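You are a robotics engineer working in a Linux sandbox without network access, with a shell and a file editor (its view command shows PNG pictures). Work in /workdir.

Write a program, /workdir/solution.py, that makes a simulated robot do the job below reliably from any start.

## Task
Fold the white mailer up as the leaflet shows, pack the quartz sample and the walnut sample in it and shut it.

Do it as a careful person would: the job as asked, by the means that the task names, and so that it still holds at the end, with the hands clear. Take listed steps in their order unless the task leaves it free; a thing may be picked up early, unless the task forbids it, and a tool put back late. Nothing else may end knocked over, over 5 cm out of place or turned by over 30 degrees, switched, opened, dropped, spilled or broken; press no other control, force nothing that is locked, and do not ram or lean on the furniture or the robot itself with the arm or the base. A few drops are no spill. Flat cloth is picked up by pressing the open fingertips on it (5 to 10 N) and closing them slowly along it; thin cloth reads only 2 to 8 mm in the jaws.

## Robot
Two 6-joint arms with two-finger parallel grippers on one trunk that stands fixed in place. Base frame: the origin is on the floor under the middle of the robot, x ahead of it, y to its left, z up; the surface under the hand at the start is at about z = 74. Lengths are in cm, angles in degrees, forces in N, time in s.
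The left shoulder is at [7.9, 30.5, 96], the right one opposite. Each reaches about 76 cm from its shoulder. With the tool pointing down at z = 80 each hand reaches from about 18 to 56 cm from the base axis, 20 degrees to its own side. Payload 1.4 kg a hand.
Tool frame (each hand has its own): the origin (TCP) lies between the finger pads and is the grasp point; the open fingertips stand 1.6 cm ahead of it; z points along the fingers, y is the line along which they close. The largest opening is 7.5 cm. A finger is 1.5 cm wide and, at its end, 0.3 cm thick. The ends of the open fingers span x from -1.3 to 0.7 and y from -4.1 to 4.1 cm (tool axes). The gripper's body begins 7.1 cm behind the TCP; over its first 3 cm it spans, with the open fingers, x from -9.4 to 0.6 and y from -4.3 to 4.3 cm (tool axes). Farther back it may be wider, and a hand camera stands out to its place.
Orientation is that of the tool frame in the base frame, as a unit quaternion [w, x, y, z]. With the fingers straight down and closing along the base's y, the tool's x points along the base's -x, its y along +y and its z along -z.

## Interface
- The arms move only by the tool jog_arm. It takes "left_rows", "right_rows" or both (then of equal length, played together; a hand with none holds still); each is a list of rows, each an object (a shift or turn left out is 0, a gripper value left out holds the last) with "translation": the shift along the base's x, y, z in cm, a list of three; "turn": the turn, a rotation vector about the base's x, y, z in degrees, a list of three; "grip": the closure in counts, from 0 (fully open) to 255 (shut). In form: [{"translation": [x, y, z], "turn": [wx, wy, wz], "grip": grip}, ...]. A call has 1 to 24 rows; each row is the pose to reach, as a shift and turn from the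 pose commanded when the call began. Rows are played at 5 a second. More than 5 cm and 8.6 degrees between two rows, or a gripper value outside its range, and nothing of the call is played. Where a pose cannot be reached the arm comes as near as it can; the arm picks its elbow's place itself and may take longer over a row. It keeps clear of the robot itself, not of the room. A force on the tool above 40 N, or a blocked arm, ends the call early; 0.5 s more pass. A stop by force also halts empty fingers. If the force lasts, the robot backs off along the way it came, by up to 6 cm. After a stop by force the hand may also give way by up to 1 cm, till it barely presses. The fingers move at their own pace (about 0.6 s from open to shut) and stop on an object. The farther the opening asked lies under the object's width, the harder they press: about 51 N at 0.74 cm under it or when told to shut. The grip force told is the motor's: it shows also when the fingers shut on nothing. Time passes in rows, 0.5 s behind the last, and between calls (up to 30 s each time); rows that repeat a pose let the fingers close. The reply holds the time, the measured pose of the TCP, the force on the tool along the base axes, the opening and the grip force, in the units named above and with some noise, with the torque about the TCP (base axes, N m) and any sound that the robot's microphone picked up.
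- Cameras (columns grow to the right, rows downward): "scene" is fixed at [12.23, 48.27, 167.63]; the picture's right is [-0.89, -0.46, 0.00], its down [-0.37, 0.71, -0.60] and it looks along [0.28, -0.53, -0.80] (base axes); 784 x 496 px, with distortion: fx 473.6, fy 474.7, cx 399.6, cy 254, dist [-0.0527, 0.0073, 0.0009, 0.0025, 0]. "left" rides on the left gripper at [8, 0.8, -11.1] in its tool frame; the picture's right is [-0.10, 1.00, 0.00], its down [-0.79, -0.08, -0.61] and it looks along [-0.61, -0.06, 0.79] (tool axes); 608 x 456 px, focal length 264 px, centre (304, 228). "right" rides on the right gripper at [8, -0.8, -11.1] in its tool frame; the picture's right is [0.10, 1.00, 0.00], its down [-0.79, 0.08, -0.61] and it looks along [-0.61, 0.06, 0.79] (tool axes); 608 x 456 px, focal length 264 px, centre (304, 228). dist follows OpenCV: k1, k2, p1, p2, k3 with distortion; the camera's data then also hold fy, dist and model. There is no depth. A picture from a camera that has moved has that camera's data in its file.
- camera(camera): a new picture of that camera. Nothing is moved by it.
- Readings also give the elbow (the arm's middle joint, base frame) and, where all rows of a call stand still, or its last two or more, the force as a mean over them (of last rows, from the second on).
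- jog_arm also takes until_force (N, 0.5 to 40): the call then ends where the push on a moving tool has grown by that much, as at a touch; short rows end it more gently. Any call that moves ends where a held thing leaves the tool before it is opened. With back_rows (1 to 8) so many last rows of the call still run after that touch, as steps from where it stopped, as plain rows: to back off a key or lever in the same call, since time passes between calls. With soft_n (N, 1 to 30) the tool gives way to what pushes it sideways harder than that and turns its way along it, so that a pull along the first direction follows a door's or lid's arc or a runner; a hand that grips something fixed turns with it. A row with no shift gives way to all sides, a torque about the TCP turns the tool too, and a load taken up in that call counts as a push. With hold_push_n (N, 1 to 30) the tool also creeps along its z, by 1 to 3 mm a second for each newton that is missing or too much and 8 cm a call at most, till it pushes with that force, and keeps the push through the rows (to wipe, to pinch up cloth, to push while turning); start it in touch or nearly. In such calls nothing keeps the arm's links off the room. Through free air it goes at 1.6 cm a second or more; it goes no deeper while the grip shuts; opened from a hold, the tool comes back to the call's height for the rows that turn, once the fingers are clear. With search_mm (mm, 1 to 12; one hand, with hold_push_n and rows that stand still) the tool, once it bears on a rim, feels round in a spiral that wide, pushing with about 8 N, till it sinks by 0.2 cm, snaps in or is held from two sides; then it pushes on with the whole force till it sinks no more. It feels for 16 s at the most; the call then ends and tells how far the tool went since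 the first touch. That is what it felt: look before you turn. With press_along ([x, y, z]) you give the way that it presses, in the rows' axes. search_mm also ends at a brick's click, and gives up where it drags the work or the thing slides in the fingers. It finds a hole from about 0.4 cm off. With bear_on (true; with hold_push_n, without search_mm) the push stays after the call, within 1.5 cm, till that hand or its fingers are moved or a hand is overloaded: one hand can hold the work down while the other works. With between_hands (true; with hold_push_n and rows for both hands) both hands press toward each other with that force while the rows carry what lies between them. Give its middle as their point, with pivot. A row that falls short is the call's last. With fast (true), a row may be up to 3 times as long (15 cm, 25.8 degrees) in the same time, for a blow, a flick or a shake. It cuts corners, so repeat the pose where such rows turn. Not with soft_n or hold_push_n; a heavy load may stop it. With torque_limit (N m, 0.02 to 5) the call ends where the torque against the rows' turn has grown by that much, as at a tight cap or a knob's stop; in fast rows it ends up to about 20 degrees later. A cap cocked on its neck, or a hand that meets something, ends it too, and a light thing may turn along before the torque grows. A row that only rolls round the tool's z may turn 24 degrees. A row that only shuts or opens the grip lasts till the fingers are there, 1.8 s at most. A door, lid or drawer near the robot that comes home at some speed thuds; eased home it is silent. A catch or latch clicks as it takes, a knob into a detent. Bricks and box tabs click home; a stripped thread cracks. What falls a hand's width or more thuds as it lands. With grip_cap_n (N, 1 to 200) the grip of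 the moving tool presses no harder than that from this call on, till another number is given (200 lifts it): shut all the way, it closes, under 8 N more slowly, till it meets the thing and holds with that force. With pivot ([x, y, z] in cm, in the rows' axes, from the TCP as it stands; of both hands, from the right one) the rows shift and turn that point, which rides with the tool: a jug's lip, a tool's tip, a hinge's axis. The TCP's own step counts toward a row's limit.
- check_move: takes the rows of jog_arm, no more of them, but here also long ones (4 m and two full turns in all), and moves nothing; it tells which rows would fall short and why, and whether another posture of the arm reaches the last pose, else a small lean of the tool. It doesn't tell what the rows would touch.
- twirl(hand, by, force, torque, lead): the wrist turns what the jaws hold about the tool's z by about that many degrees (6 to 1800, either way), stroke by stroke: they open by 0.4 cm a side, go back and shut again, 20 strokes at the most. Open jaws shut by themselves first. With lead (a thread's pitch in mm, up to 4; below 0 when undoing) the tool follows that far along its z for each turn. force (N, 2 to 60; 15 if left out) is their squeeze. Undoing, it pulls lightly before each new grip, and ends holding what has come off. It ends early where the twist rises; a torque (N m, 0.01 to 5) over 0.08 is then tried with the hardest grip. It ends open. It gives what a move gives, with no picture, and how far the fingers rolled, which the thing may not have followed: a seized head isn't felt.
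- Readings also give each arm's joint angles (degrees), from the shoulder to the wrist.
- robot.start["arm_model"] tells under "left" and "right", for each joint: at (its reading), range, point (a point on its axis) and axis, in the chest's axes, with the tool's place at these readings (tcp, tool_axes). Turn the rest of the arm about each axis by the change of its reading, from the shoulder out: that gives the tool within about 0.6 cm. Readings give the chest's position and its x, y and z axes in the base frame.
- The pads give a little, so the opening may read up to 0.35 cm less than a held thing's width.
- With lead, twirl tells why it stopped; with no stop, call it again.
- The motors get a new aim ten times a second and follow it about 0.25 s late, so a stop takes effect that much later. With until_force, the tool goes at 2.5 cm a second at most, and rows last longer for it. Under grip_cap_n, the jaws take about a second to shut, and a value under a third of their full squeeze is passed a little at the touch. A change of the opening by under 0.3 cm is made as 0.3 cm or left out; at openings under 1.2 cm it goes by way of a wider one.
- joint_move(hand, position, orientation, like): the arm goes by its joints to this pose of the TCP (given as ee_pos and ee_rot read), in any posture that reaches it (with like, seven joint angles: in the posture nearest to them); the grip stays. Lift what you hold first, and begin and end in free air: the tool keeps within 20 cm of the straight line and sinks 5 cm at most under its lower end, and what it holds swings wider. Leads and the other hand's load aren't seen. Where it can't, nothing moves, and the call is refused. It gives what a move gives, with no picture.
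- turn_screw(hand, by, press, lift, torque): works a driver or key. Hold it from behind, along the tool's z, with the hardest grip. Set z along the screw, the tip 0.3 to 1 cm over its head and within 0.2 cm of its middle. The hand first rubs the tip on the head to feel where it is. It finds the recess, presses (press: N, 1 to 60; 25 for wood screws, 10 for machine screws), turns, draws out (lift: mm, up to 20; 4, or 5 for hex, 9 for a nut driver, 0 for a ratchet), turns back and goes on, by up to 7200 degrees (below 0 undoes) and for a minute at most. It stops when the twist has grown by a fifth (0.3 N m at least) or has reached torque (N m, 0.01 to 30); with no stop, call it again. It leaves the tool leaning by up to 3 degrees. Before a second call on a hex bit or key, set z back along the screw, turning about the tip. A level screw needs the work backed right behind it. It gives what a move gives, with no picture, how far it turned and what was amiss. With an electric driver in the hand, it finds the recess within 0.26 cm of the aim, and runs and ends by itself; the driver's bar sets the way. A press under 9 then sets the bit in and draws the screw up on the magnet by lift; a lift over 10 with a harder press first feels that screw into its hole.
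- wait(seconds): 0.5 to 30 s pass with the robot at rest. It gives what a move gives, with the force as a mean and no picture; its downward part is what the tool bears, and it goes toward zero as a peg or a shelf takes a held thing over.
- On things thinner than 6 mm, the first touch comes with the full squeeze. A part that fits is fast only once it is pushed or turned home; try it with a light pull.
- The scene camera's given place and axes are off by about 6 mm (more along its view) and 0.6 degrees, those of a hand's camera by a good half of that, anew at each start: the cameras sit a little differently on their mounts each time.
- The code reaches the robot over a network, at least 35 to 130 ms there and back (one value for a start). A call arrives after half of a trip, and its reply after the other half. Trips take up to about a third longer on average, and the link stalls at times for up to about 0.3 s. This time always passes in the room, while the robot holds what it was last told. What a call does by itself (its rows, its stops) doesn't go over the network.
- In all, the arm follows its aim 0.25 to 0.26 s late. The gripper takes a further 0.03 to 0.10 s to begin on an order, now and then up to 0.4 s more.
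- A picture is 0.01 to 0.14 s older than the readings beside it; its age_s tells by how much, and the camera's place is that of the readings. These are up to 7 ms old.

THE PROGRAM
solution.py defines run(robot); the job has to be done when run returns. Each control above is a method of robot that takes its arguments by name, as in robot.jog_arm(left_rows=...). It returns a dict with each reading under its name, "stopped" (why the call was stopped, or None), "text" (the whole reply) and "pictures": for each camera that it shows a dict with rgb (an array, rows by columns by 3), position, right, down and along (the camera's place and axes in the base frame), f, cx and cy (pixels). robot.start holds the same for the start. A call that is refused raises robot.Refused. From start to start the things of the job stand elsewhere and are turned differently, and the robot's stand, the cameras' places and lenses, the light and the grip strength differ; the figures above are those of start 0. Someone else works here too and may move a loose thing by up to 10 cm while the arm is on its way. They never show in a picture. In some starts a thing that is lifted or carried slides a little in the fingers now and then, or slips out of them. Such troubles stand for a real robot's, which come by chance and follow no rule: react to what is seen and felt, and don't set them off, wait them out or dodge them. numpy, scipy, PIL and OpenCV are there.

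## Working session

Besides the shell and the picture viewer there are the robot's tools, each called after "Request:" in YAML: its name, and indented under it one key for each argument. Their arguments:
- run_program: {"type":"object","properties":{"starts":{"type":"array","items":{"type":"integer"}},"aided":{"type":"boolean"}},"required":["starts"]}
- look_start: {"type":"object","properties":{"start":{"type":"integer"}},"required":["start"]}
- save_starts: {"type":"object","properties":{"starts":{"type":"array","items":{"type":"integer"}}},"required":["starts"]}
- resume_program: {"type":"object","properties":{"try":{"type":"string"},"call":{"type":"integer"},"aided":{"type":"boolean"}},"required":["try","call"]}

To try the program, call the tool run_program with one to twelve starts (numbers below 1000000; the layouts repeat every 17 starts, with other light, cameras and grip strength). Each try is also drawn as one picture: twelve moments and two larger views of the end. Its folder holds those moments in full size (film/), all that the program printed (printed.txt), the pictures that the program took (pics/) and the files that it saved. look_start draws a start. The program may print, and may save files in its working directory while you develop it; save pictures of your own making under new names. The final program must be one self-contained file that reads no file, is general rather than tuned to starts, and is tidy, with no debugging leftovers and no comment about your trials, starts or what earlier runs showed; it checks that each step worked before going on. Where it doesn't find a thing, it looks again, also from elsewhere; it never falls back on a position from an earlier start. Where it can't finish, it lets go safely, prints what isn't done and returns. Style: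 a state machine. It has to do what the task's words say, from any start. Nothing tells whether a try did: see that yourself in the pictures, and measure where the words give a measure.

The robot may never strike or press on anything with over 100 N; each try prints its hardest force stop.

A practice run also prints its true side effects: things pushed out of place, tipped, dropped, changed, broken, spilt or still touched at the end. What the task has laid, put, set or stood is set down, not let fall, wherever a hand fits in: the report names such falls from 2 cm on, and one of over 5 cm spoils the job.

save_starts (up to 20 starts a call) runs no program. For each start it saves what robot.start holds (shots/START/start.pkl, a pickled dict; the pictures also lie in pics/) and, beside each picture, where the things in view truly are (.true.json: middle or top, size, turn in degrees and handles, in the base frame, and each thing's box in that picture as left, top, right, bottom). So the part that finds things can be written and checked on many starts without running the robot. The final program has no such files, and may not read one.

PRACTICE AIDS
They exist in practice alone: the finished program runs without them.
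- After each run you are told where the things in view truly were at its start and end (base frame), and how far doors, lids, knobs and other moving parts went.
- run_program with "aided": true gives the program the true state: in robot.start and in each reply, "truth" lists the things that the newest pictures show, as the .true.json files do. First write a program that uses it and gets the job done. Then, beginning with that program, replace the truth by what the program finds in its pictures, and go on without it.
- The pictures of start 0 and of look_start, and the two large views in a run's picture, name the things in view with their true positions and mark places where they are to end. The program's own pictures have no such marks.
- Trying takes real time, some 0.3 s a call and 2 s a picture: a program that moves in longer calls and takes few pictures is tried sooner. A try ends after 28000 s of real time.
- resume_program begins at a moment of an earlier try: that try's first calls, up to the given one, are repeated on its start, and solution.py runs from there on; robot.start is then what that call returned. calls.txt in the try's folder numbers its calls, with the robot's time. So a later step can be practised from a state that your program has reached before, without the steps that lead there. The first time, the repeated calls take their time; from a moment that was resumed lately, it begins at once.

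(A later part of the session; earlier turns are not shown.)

```bash
cd /workdir; cat src/85_run.py dev/c18.py dev/dbg2.py dev/aid2.py dev/dry.py /tmp/hook.py; ls runs | tail -12; nproc; free -g
```

```text
# ------------------------------------------------------------------ the state machine

WALLS, TOP = ('back', 'front'), ('lid', 'tuck')
EARS, WINGS = (tuple(name for name in HINGES if kind in name) for kind in ('ear', 'wing'))
DOUBLE_WALLS = tuple(side_creases(side) for side in SIDES)
TRIES = 4

State = collections.namedtuple('State', 'purpose after_success after_setback creases')
STATES = {
    'explore': State('find the things on the bench', 'clear_samples', 'explore', ()),
    'clear_samples': State('move the samples aside', 'drag_blank', 'clear_samples', ()),
    'drag_blank': State('slide the blank to the edge', 'take_front', 'drag_blank', WALLS),
    'take_front': State('take hold of the front wall', 'start_back', 'drag_blank', WALLS),
    'start_back': State('crease the back wall', 'raise_back', 'drag_blank', WALLS),
    'raise_back': State('raise the back wall', 'start_front', 'drag_blank', WALLS),
    'start_front': State('crease the front wall', 'raise_front', 'drag_blank', WALLS),
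    'raise_front': State('raise the front wall', 'fold_ears', 'raise_front', WALLS),
    'fold_ears': State('fold the ears in', 'make_sides', 'fold_ears', WALLS + EARS),
    'make_sides': State('roll and lock the side walls', 'pack_samples', 'make_sides', WALLS + DOUBLE_WALLS),
    'pack_samples': State('pack the samples', 'fold_wings', 'pack_samples', ('lid',)),
    'fold_wings': State("fold the lid's wings in", 'lower_lid', 'fold_wings', ('lid',) + WINGS),
    'lower_lid': State('crease the lid', 'crease_tuck', 'lower_lid', TOP),
    'crease_tuck': State('crease the tuck flap', 'tuck_in', 'lower_lid', TOP),
    'tuck_in': State('tuck the flap in', 'press_lid', 'lower_lid', TOP),
    'press_lid': State('shut the lid', None, 'lower_lid', TOP),
}


class Job(Closer, Dragger, Packer):
    """Works through the states; after a setback it lets go, takes stock and goes on from what it finds."""

    def release(self):
        """Set down what is carried, take the strain off both hands, open them and draw them back."""
        rig = self.rig
        for hand in HANDS:
            if self.holds_sample(hand):
                self.feel_down(hand)
            self.holding.discard(hand)
            rig.move({hand: [rig.tool(hand)]}, step=1, grip_cap_n=200)
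            if rig.opening(hand) > 0.1:
                rig.move({}, {hand: min(OPEN, rig.opening(hand) + 2)}, rest=3)
        for hand in HANDS:
            if self.room(hand).clearance([rig.joints(hand)])[0] < 2:
                rig.move({hand: [withdrawn(rig.target[hand], 5)]}, step=1)

    def take_stock(self, state):
        """See anew where the mailer lies, and how far the creases that a state works on are folded."""
        self.release()
        self.exacting = True
        if state != 'explore':
            self.survey(dict.fromkeys(STATES[state].creases, (0, 15, 30, 45, 60, 75, 90)))

    def stand_clear(self):
        for hand in HANDS:
            try:
                self.park(hand)
            except Setback:
                self.rig.move({hand: [withdrawn(self.rig.target[hand], 10)]})

    def run(self, state='explore'):
        setbacks, upset = collections.Counter(), False
        while state and setbacks[state] < TRIES:
            try:
                if upset:
                    self.take_stock(state)
                self.trace('STATE ' + state)
                getattr(self, state)()
                state, upset = STATES[state].after_success, False
            except (Setback, self.rig.robot.Refused) as setback:
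                print(f'Setback while trying to {STATES[state].purpose}: {setback}.')
                self.trace(f'SETBACK {setback}')
                setbacks[state] += 1
                if setbacks[state] < TRIES:
                    state, upset = STATES[state].after_setback, True
        if state:
            self.release()
            left = list(STATES.values())[list(STATES).index(state):]
            print('Not done: ' + '; '.join(step.purpose for step in left) + '.')
        else:
            print('Done: the mailer is folded, packed and shut.')
        self.stand_clear()


def run(robot):
    Job(robot).run()
HIDE = True
def main(robot):
    J = make(robot, Job); trace = J.trace; count = [0]
    def things():
        T = robot.truth; B = inverse(true_mailer(T).frame)
        return ' '.join(f"{n[0]}{T[n + ' sample']['centre'][:2]} in{carry(B, T[n + ' sample']['centre']).round(1)} t{T[n + ' sample']['tilt']}" for n in ('quartz', 'walnut') if n + ' sample' in T)
    def t(tag, hands=HANDS):
        if tag.startswith('STATE'):
            show(J.rig, '*' + tag[6:]); J.save()
            if tag[6:] == 'fold_wings': out('*', things())
            if tag[6:] == globals().get('UNTIL'): raise RuntimeError('until')
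            return
        if tag.startswith('SETBACK'):
            import traceback, sys; out('*', [f'{t.name}:{t.lineno}' for t in traceback.extract_tb(sys.exc_info()[2])][1:])
            trace('*' + tag, hands); count[0] += 1
            if count[0] >= globals().get('MAXSB', 3): raise RuntimeError('stop')
            return
        trace(tag, hands)
        if tag == 'seen' and 'white mailer' in robot.fresh:
            m, T = J.fit.mailer, true_mailer(robot.truth)
            bad = {short(n): round(a - T.angles[n]) for n, a in m.angles.items() if abs(a - T.angles[n]) > 6 and not (n[-1] in '+-' and n[:4] != 'wing' and abs(T.angles[n] - 90) < 12) and not ('ear' in n and T.angles[n] < 0)}
            d = (m.centre - T.centre)[:2]
            if bad or np.abs(d).max() > .6 or abs(wrap(m.yaw - T.yaw)) > 2 or J.fit.share() < .55: out(f'* [{robot.n}] misfit {d.round(1)} {wrap(m.yaw - T.yaw):.0f} {bad} share {J.fit.share():.2f}')
        if tag in ('down', 'taken') and hands != HANDS: out('    ', things())
    J.trace = t
    if 'hook' in globals(): hook(J)
    J.run(globals().get('FROM', 'explore')); J.rig.wait(10); J.peek('*end'); out('*', things())
# ---- dev only
import pickle, time
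T0 = time.time()
LOG = []; OUT = []; HIDE = False
KNOWN = ('stopped','text','time_s','pictures','truth','chest position','chest axes','taken','stops so far')
def out(*a):
    OUT.append(' '.join(str(x) for x in a)); open('out.txt', 'w').write('\n'.join(OUT) + '\n')
np.set_printoptions(suppress=True, precision=2, linewidth=220, formatter={'float_kind': lambda v: f'{v:.3g}'})
class Spy:
    def __init__(s, robot): s.r = robot; s.start = robot.start; s.Refused = robot.Refused; s.n = 0; s.truth = {t['name']: t for t in robot.start.get('truth') or []}; s.fresh = set(s.truth); s.t = 0; s.rig = None; s.job = None
    def __getattr__(s, name):
        def f(**k):
            before = s.job.snapshot() if s.job else None
            r = getattr(s.r, name)(**k); s.n += 1; s.t = r.get('time_s', s.t)
            if r.get('truth') is not None: s.fresh = {t['name'] for t in r['truth']}; s.truth.update({t['name']: t for t in r['truth']})
            LOG.append(dict(kind=name, n=s.n, args={a: b for a, b in k.items() if not a.endswith('rows')}, reply=dict(r), rows={a: b[-1] for a, b in k.items() if a.endswith('rows')}, before=before))
            if name not in ('camera', 'check_move'):
                extra = {a: b for a, b in r.items() if a not in KNOWN and not any(a.endswith(e) for e in ('ee_pos','ee_rot','contact_force','moment','opening','grasp_force','joint angles','elbow','mean force',"tool's z of"))}
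                if extra or r.get('stopped'): out('   !', s.n, (r.get('stopped') or '')[:90], str({a: b for a, b in extra.items() if not a.startswith('stopped')})[:200])
            return r
        return f
TN = {'front wall':'front','back wall':'back','lid':'lid','tuck flap':'tuck'}
for _w, _t in (('right','+'),('left','-')):
    TN.update({f'{_w} front ear':'front ear'+_t, f'{_w} back ear':'back ear'+_t, f'{_w} outer wall':'outer'+_t, f'{_w} wall top':'rim'+_t, f'{_w} inner wall':'inner'+_t, f'{_w} lid wing':'wing'+_t})
def short(n): return ''.join(w[0] for w in n[:-1].split()) + n[-1] if n[-1] in '+-' else n
def true_angles(T): return {TN[n[13:]]: t['now'] for n, t in T.items() if 'now' in t and n[13:] in TN}
def true_mailer(T):
    m = T['white mailer']; return Mailer.lying(*m['centre'][:2], m['yaw'], true_angles(T))
def show(g, tag='', hands=()):
    s = g.robot; m = s.truth.get('white mailer'); txt = ''
    if m: txt = f"{m['centre']} y{m['yaw']} t{m['tilt']}{'' if 'white mailer' in s.fresh else '?'} " + ' '.join(f"{short(TN[n[13:]])}={t['now']:.0f}{'' if n in s.fresh else '?'}" for n, t in s.truth.items() if 'now' in t and abs(t['now']) > 1.5 and not (TN[n[13:]][:3] not in ('lid', 'tuc', 'win') and HIDE and abs(t['now'] - 90) < 4.5))
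    for h in hands: txt += f" | {h[0]} s{g.strain(h).round(1)} F{g.force(h).round()} o{g.opening(h)}"
    out(f'[{s.n} t={s.t:.0f}' + (f' w{(time.time() - T0) / 60:.1f}' if tag[0] == '*' else '') + f'] {tag}: {txt}')
def dev_run(robot, main):
    spy = Spy(robot); LOG.append(dict(kind='start', n=0, reply=dict(robot.start)))
    try: main(spy)
    finally: pickle.dump(LOG, open('log.pkl', 'wb'))
class Aid:
    fit = None
    def trace(s, tag, hands=HANDS):
        if tag == 'seen':
            m = s.fit.mailer; out(f"      seen {m.centre.round(1)} y{m.yaw:.1f} t{math.degrees(math.acos(min(1, m.frame[2, 2]))):.0f} " + ' '.join(f'{short(n)}={a:.0f}' for n, a in m.angles.items() if abs(a) > 1.5 and not (HIDE and n[:3] not in ('lid', 'tuc', 'win') and abs(a - 90) < 4.5)), f'({s.fit.share():.2f} of {len(s.fit.sure)})'); hands = ()
        show(s.rig, tag, hands)
    def snapshot(s):
        if s.mailer is None: return None
        return dict(errors=s.rig.calibration.errors.round(3).tolist(), frame=s.mailer.frame.round(5).tolist(), angles={k: round(float(a), 1) for k, a in s.mailer.angles.items()}, edge=s.edge, packed=list(s.packed), locked=list(s.locked), command={h: c.round(5).tolist() for h, c in s.rig.command.items()}, target={h: c.round(5).tolist() for h, c in s.rig.target.items()}, holding=list(s.holding), jaws={h: float(j) for h, j in s.rig.jaws.items()}, samples={k: f.round(4).tolist() for k, f in s.samples.items()}, clutter=[(k, int(np.flatnonzero(r)[0]), int(np.flatnonzero(r)[-1])) for k, r in enumerate(s.clutter == 0) if r.any()])
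    def save(s):
        out('SAVE', s.rig.robot.n); open(f'state{s.rig.robot.n}.txt', 'w').write('STATE=' + repr(s.snapshot()) + '\n')
    def restore(s):
        s.rig.calibration = Calibration(np.array(STATE['errors'])); s.mailer = Mailer(np.array(STATE['frame']), STATE['angles']); s.edge = STATE['edge']; s.packed = list(STATE["packed"]); s.locked = set(STATE['locked']); s.holding.update(STATE.get('holding', ()))
        s.rig.command = {h: np.array(c) for h, c in STATE['command'].items()}; s.rig.target = {h: np.array(c) for h, c in STATE['target'].items()}; s.rig.jaws = STATE['jaws']; s.samples = {k: np.array(f) for k, f in STATE['samples'].items()}
        m = np.zeros(GRID.shape[:2], bool)
        for k, a, b in STATE['clutter']: m[k, a:b + 1] = True
        s.clutter = distance_map(m)
    def peek(s, tag, cameras=('left', 'right')):
        for c in cameras: s.rig.robot.camera(camera=c)
        s.trace(tag)
def make(robot, *bases):
    P = robot.start.setdefault('pictures', {})
    for c in CAMERAS:
        if c not in P: P[c] = robot.camera(camera=c)['pictures'][c]
    J = type('J', (Aid, *bases), {})(robot); robot.job = J
    if 'STATE' in globals(): J.restore()
    return J
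def run(robot):
    def guarded(spy):
        try: main(spy)
        except Exception as e:
            import traceback; out('FAIL', repr(e), [f'{t.name}:{t.lineno}' for t in traceback.extract_tb(e.__traceback__)][2:])
        for c in CAMERAS: spy.camera(camera=c)
    dev_run(robot, guarded)
# kinematic dry run: perfect robot, observations = the program's own expectations
import sys,glob,time,traceback
for _f in sorted(glob.glob('/workdir/src/[1-8]*.py')): exec(compile(open(_f).read(),_f,'exec'))
from scipy.spatial.transform import Rotation as Rot
class Bot:
    Refused=KeyError
    def __init__(s):
        s.T={h:pose((31,35*OWN_SIDE[h],96),np.diag([-1.,1,-1])) for h in HANDS}; s.o=dict.fromkeys(HANDS,7.5); s.n=0; s.rows=0; s.job=None; s.worst={}
        s.start=s.reply(); s.start['pictures']={c:{'rgb':np.full((9,9,3),99,'u1')} for c in CAMERAS}
    def reply(s):
        r={'stopped':None,'heard':'click, click'}
        for h in HANDS:
            q=Rot.from_matrix(s.T[h][:3,:3]).as_quat(); r[h+'_ee_pos']=s.T[h][:3,3].copy(); r[h+'_ee_rot']=q[[3,0,1,2]]; r[h+'_contact_force']=[0,0,s.n*8]
            r[h+'_opening']=max(s.o[h],4.96 if s.job and s.job.state in('clear_samples','pack_samples') and any(f.name in('pick_up','set_down') for f in traceback.extract_stack()) else .23)
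        return r
    def wait(s,seconds): s.n+=1; return s.reply()
    def jog_arm(s,**k):
        s.n+=1; J=s.job; T0=dict(s.T); fn=[f.name for f in traceback.extract_stack() if f.filename[-8:] not in('dry.py',) and 'src' in f.filename and f.name not in('move','jog','<genexpr>','run')]
        key='/'.join(fn[-2:]); n=len(k.get('left_rows') or k['right_rows']); s.rows+=n; assert n<=24
        for i in range(n):
            for h in HANDS:
                if h+'_rows' in k:
                    r=k[h+'_rows'][i]; new=pose(T0[h][:3,3]+r['translation'],rotation(r['turn'])@T0[h][:3,:3]); d=apart(new,s.T[h]); assert d[0]<=5 and d[1]<=8.6 and 0<=r['grip']<=255,(key,d,r)
                    s.T[h]=new; s.o[h]=7.5*(1-r['grip']/255)
            if i%2 and i<n-1: continue
            q={h:solve_joints(SHOULDER[h],s.T[h]) for h in HANDS}; B={h:J.rig.arm(h).balls(q[h],s.o[h]) for h in HANDS}
            w=s.worst.setdefault(key,{})
            def note(a,v): w[a]=min(w.get(a,99),v)
            note('arms',(np.linalg.norm(B['left'][:,None]-B['right'],axis=2)-BALL_RADIUS-BALL_RADIUS[:,None]).min())
            for h in HANDS:
                if h+'_rows' not in k: continue
                b=B[h]; m=np.minimum(q[h]-JOINT_LOW,JOINT_HIGH-q[h]); note(h[0]+'j%d'%(m.argmin()+1),m.min()/4)
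                note(h[0]+'deck',(np.linalg.norm(np.maximum(np.maximum(ROBOT_DECK[0]-b,b-ROBOT_DECK[1]),0),axis=-1)-BALL_RADIUS).min())
                note(h[0]+'bench',np.where((b[:,0]>J.edge-BALL_RADIUS)&(BALL_SIDE==0),b[:,2]-BENCH-BALL_RADIUS,9).min()+.5)
                note(h[0]+'clutter',(map_value(J.clutter,b)-BALL_RADIUS).min()+2)
                for f in J.samples.values():
                    if 'pick_up' not in fn and 'set_down' not in fn and fn[-1] not in ('clear_samples','pack_samples'): note(h[0]+'sample',(slab_distance(b,f,SAMPLE_OUTLINE,1.8)-BALL_RADIUS).min())
        return s.reply()
def print(*a,**k):
    if not str(a[0]).startswith(('Done','Setback')): __builtins__.print(*a,**k)
class Dry(Job):
    state=''; off=np.zeros(3)
    def trace(s,tag,hands=None):
        if tag.startswith('STATE'): s.state=tag[6:]
        if tag.startswith('SETBACK'): print('  ',s.state,[f'{t.name}:{t.lineno}' for t in traceback.extract_tb(sys.exc_info()[2])][1:]); raise RuntimeError(tag)
    def look(s): s.rig.robot.n+=3; s.rig.robot.pics=getattr(s.rig.robot,'pics',0)+3; return []
    def observe(s,views,creases=None,guesses=None):
        fn=[f.name for f in traceback.extract_stack()]
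        if fn[-2]=='tip_blank': s.mailer=guesses[3]
        if 'crease_wall' in fn and fn[-2]=='survey': s.mailer=s.mailer.folded({n:86 for n in('front','back') if s.mailer.angles[n]==84})
    def samples_in(s,views): return list(s.samples.values()) if s.which is None else [s.samples[s.which]]
    def pick_up(s,hand,plan): s.which=hand; return Job.pick_up(s,hand,plan)
    def slide_box(s,goal):
        was=s.mailer; Job.slide_box(s,goal)
        s.mailer=Mailer.lying(*(goal.centre[:2]+s.off[:2]),goal.yaw+s.off[2],s.mailer.angles) if s.mailer is not was else was
def dry(edge,box,samples,off=(0,0,0),limit=.8,first='clear_samples',leaflet=(57,-15)):
    global find_blank
    bot=Bot(); J=Dry(bot); bot.job=J; J.edge=edge; J.mailer=Mailer.lying(*box); J.off=np.array(off,float); J.rig.look=lambda c:None
    find_blank=lambda v:J.mailer
    J.clutter=distance_map((GRID[...,0]>leaflet[0])&(GRID[...,1]<leaflet[1])&(GRID[...,1]>leaflet[1]-32))
    J.samples={h:pose((x,y,74.9),rotation(Z*a)) for h,(x,y,a) in zip(HANDS,samples)}; t=time.time()
    try: J.run(first)
    except RuntimeError as e: print('   STOP',e)
    print(f'edge {edge} off {off}: calls {bot.n} pics {bot.pics} rows {bot.rows} cpu {time.time()-t:.0f}', '; '.join(k+' '+','.join(f'{a}={v:.1f}' for a,v in w.items() if v<limit) for k,w in bot.worst.items() if min(w.values())<limit))
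    return J
LAY={0:(23.1,(48.6,-21.3,-39),((49.8,19.7,-124),(32.3,-52.7,-122))),1:(18.4,(41.5,-7.7,-74),((37.2,21.2,24),(33.5,-48.5,-23))),2:(18.4,(53.5,13.6,126),((28.4,30.8,176),(45.6,-16.3,115))),
3:(23.4,(43.6,-1.7,-167),((47.6,28.5,165),(44.5,-50.4,-176))),4:(33.4,(48.4,-5.3,31),((44.7,41.6,-149),(47.5,-38.9,-168))),5:(23.4,(39,-6.7,-72),((59.3,19,-28),(54.1,-29.7,-100))),
6:(23.4,(40.3,-5.1,-121),((36.6,18.6,-48),(50,-51.8,62))),7:(23.3,(42.5,-5.8,162),((38.4,25.5,172),(49.9,-42,-8))),8:(28.4,(45.5,-9.2,-124),((55.4,28,-78),(43.3,-39.7,-2))),
9:(28.4,(46,2.8,-70),((51.6,32.4,-130),(49.1,-35.9,84))),10:(18.5,(31.3,-10.9,-129),((33,28.2,170),(26.2,-50.2,-145))),11:(18.5,(38.2,-2.2,-173),((35.7,31.2,-27),(42.3,-41.6,35))),
12:(23.5,(38.3,-.4,-58),((57.8,34.8,-142),(37.7,-33,-42))),13:(28.4,(44.4,-20.4,-60),((48.6,5.9,-73),(42.7,-53.8,-155))),14:(18.5,(39.6,-15,-40),((34.7,11.8,-13),(31.5,-42.5,-55))),
15:(23.4,(44.5,-3.3,-92.3),((50.2,36.2,-170),(46.2,-32.1,-80))),16:(23.4,(49.9,-3.8,6),((33.2,24.8,-59),(42,-31.1,116)))}
def lay(n,off=(0,0,0),**k):
    e,b,s=LAY[n]; print('#',n,end=' '); return dry(e,b,s,off,leaflet=(e+41,-18),**k)
def _drag(s):
    Job.drag_blank(s); g=(s.edge+11.7,np.interp(s.edge,(21,22,32),(18,14,11))); o=s.off*(1.1/1.2,2.5/1.2,1)
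    s.mailer=Mailer.lying(g[0]+o[0],g[1]+o[1],181+o[2],s.mailer.angles)
Dry.drag_blank=_drag
051_start0
051_start4
052_start10
053_start10
054_start10
055_start10
056_start10
057_start21
058_start19
058_start25
059_start2
060_start19
2
               total        used        free      shared  buff/cache   available
Mem:               3           0           3           0           0           3
Swap:              0           0           0
```

```bash
cd /workdir; cat runs/060_start19/out.txt | cut -c1-400; echo; tail -12 runs/058_start19/out.txt | cut -c1-400; echo; cat runs/059_start2/out.txt | cut -c1-400 | tail; grep -n "pinched\|take_front\|seen" runs/054_start10/out.txt | head -20 | cut -c1-250; cat /tmp/hook.py; cat dev/mkstate.py dev/o2.py
```

```text
[2 t=0 w12.2] *take_front: [30.5, 18.2, 74.2] y-179.0 t0 
SAVE 2
      seen [30.3 18.3 74.2] y-179.5 t0  (0.57 of 325)
[7 t=254] seen: [30.5, 18.2, 74.2] y-179.0 t0 
   ! 8  {'right hand out of reach, approached as far as the arm can': "row 2 (row 2: the arm would meet the robot's body; short by 0.3 cm and 0.0 degrees)"}
* ['take_front:1494', 'tip_blank:1479', 'move:1017']
[8 t=256 w12.7] *SETBACK a move was cut short: [30.5, 18.2, 74.2] y-179.0 t0  | l s[0.1 0 0] F[-0 -1 0] o4.0 | r s[0 0 0] F[0 -1 2] o0.0
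      seen [30.3 18.1 74.2] y-179.6 t0  (0.78 of 467)
[19 t=273] seen: [30.5, 18.2, 74.2] y-179.0 t0 
[19 t=273 w13.5] *drag_blank: [30.5, 18.2, 74.2] y-179.0 t0 
SAVE 19
      seen [30.4 18.2 74.2] y-179.6 t0  (0.78 of 472)
[24 t=280] seen: [30.5, 18.2, 74.2] y-179.0 t0 
[24 t=280 w13.9] *take_front: [30.5, 18.2, 74.2] y-179.0 t0 
SAVE 24
      seen [30.3 18.3 74.2] y-179.5 t0  (0.58 of 327)
[29 t=290] seen: [30.5, 18.2, 74.2] y-179.0 t0 
   ! 30  {'right hand out of reach, approached as far as the arm can': "row 2 (row 2: the arm would meet the robot's body; short by 0.7 cm and 0.0 degrees)"}
* ['take_front:1494', 'tip_blank:1479', 'move:1017']
[30 t=292 w14.4] *SETBACK a move was cut short: [30.5, 18.2, 74.2] y-179.0 t0  | l s[0 -0.1 0.1] F[-1 0 0] o4.0 | r s[0 0 0] F[0 -0 1] o0.0
FAIL RuntimeError('stop') ['run:2065', 't:2168']

      seen [30.4 18.1 74.2] y-179.7 t0  (0.78 of 479)
[167 t=330] seen: [30.5, 18.2, 74.2] y-179.0 t0 
[167 t=330 w17.8] *drag_blank: [30.5, 18.2, 74.2] y-179.0 t0 
SAVE 167
      seen [30.4 18 74.2] y-179.6 t0  (0.77 of 471)
[172 t=338] seen: [30.5, 18.2, 74.2] y-179.0 t0 
[172 t=338 w18.2] *take_front: [30.5, 18.2, 74.2] y-179.0 t0 
SAVE 172
   ! 174  {'right hand out of reach, approached as far as the arm can': "row 11 (row 11: the arm would meet the robot's body; short by 1.4 cm and 2.0 degrees)"}
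* ['take_front:1473', 'tip_blank:1457', 'go:993', 'move:997']
[174 t=347 w18.6] *SETBACK a move was cut short: [30.5, 18.2, 74.2] y-179.0 t0  | l s[0.2 0 0] F[-0 0 1] o4.0 | r s[0 0 0] F[-2 -4 2] o0.0
FAIL RuntimeError('stop') ['run:2044', 't:2146']

* 180 25 24 16.6(2.3 b6) 15.4(-0.4 b59)
* 180 30 0 99.0(5.4 b71 nb) 99.0(4.8 b74 nb)
* 180 30 12 99.0(5.4 b71 nb) 99.0(4.8 b74 nb)
* 180 30 24 16.3(2.4 b6) 14.8(-0.3 b59)
* 180 35 0 99.0(5.2 b73 nb) 99.0(4.4 b74 nb)
* 180 35 12 99.0(5.2 b73 nb) 99.0(4.5 b74 nb)
* 180 35 24 99.0(5.8 b71 nb) 14.5(-0.2 b59)
* 180 40 0 99.0(4.9 b74 nb) 99.0(4.0 b74 nb)
* 180 40 12 99.0(4.9 b73 nb) 99.0(4.1 b74 nb)
* 180 40 24 99.0(4.9 b73 nb) 99.0(4.1 b74 nb)
1:[2 t=0] *take_front: [31.5, 17.6, 74.2] y-179.0 t0 
3:      seen [31.4 17.6 74.2] y-178.6 t0  (0.80 of 278)
4:[7 t=221] seen: [31.5, 17.6, 74.2] y-179.0 t0 
5:      seen [31 17.8 76.5] y-178.4 t9 o+=-7 (0.72 of 215)
6:[11 t=224] seen: [31.2, 17.6, 76.5] y-179.0 t8 o+=-8
7:      seen [30.6 17.8 78.2] y-178.4 t17 o+=-8 (0.75 of 209)
8:[15 t=227] seen: [30.8, 17.6, 78.2] y-179.0 t16 o+=-8
9:[17 t=233] pinched: [31.0, 17.5, 77.3] y-179.0 t13 front=19 o+=-6 | l s[0.4 0.3 -0.7] F[-1 -2 1] o0.22 | r s[0.4 0.1 -0.7] F[-1 -2 4] o0.0
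10:      seen [31.8 17.5 74.9] y-179.7 t6 front=13 back=5 (0.80 of 390)
11:[23 t=238] seen: [31.8, 17.4, 74.6] y-180.0 t4 front=19 back=4
14:      seen [40.9 11.7 74.8] y-178.2 t5 front=13 back=5 (0.87 of 399)
15:[28 t=245] seen: [41.0, 11.5, 74.5] y-178.0 t4 front=19 back=3
19:      seen [40.8 11.3 74.4] y-178.7 t4 front=18 back=43 (0.81 of 277)
20:[39 t=274] seen: [40.9, 11.1, 74.5] y-179.0 t4 front=19 back=42
24:      seen [41.1 11.1 74.3] y-178.5 t3 front=16 (0.82 of 264)
25:[50 t=307] seen: [41.0, 11.2, 74.1] y-178.0 t0 front=25 back=83 be+=-7 be-=-7
29:      seen [41 10.8 74.2] y-178.7 t0 front=60 back=81 (0.87 of 379)
30:[62 t=344] seen: [41.0, 10.7, 74.1] y-179.0 t0 front=60 back=81 be+=-7 be-=-7
33:      seen [40.9 10.8 74.2] y-178.4 t0 front=60 back=82 (0.85 of 139)
34:[67 t=355] seen: [41.0, 10.7, 74.1] y-179.0 t0 front=60 back=81 be+=-7 be-=-7
# mkstate.py RUN n : the program's state after its call n -> /tmp/state.txt; prints the try's call number
exec(open('/workdir/dev/o2.py').read())
L=load(sys.argv[1]); n=int(sys.argv[2]); e=[e for e in L if e['n']==n+1][0]
open('/tmp/state.txt','w').write('STATE='+repr(e['before'])+'\n')
d=sorted(glob.glob(f'/workdir/runs/{sys.argv[1]}*'))[-1]; total=len(open(d+'/calls.txt').read().strip().split('\n'))
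print(d.split('/')[-1],'call',total-L[-1]['n']+n)
import sys,glob,pickle,time
for _f in sorted(glob.glob('/workdir/src/[1-6]*.py')): exec(compile(open(_f).read(),_f,'exec'))
exec(open('/workdir/dev/dbg2.py').read())
def load(pat):
    return pickle.load(open(sorted(glob.glob(f'/workdir/runs/{pat}*'))[-1]+'/log.pkl','rb'))
class Fake:
    def __init__(s,start): s.start=start; s.Refused=Exception
def views_of(L,cal=None,lo=0,hi=1e9):
    g=Rig(Fake(L[0]['reply'])); V=[]; T={t['name']:t for t in L[0]['reply'].get('truth') or []}
    if cal: g.calibration=cal
    for e in L[1:]:
        r=e['reply']; T.update({t['name']:t for t in r.get('truth') or []})
        if e['kind']=='camera':
            if lo<=e['n']<=hi: c=e['args']['camera']; v=g.view(c,r['pictures'][c]); v.n=e['n']; v.truth=dict(T); v.reply=g.reply; v.before=e.get('before'); V.append(v)
        elif 'left_ee_pos' in r: g.reply=r
    return V
def overlay(v,m,scale=1,reach=3):
    im=cv2.resize(v.rgb,None,fx=scale,fy=scale,interpolation=cv2.INTER_CUBIC); c=cv2.resize(v.clear,None,fx=scale,fy=scale)
    im[cv2.morphologyEx((c>.5).astype('u1'),cv2.MORPH_GRADIENT,np.ones((2,2)))>0]=(0,120,255)
    e=Edges(v,m); o,s=e.search(reach)
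    for p,a,b in zip(e.pixels,o,s): cv2.circle(im,tuple((((p+.5)*scale-.5)*16).astype(int)),24,(0,200,0) if b>.5 and abs(a)<1.5 else (255,200,0) if b>.5 else (255,0,0),-1,cv2.LINE_AA,4)
    cv2.putText(im,f'{getattr(v,"n","")} {v.camera}',(4,14),0,.5,(255,0,255),1)
    return im
def sheet(ims,cols=2,name='a.png',scale=1):
    ims=[np.dstack([i]*3) if i.ndim==2 else i for i in ims]
    h=max(i.shape[0] for i in ims); w=max(i.shape[1] for i in ims); M=np.zeros((h*-(-len(ims)//cols),w*cols,3),'u1')
    for k,i in enumerate(ims): M[k//cols*h:k//cols*h+i.shape[0],k%cols*w:k%cols*w+i.shape[1]]=i
    cv2.imwrite('/workdir/pics/'+name,cv2.resize(M,None,fx=scale,fy=scale,interpolation=cv2.INTER_AREA)[...,::-1])
def state_of(pat,n=None):
    d=sorted(glob.glob(f'/workdir/runs/{pat}*'))[-1]; f=f'{d}/state{n}.txt' if n else sorted(glob.glob(d+'/state*.txt'))[0]
    return eval(open(f).read()[6:])
def cal_of(pat): return Calibration(np.array(state_of(pat)['errors']))
def brief(m): return f"{m.centre.round(1)} y{m.yaw:.1f} t{math.degrees(math.acos(min(1,m.frame[2,2]))):.1f} "+' '.join(f'{short(n)}={a:.0f}' for n,a in m.angles.items() if abs(a)>1.2)
def calib(V,guess):
    errors=np.zeros((3,18))
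    for h in HANDS: errors[CAMERAS.index(h),12:15]=mount_shift([v for v in V if v.camera==h])
    c=Calibration(errors)
    for v in V: v.place(c)
    return Fit(V,guess,c,ON_BENCH,{},(30,20,12,8,5,3,2),True)
```

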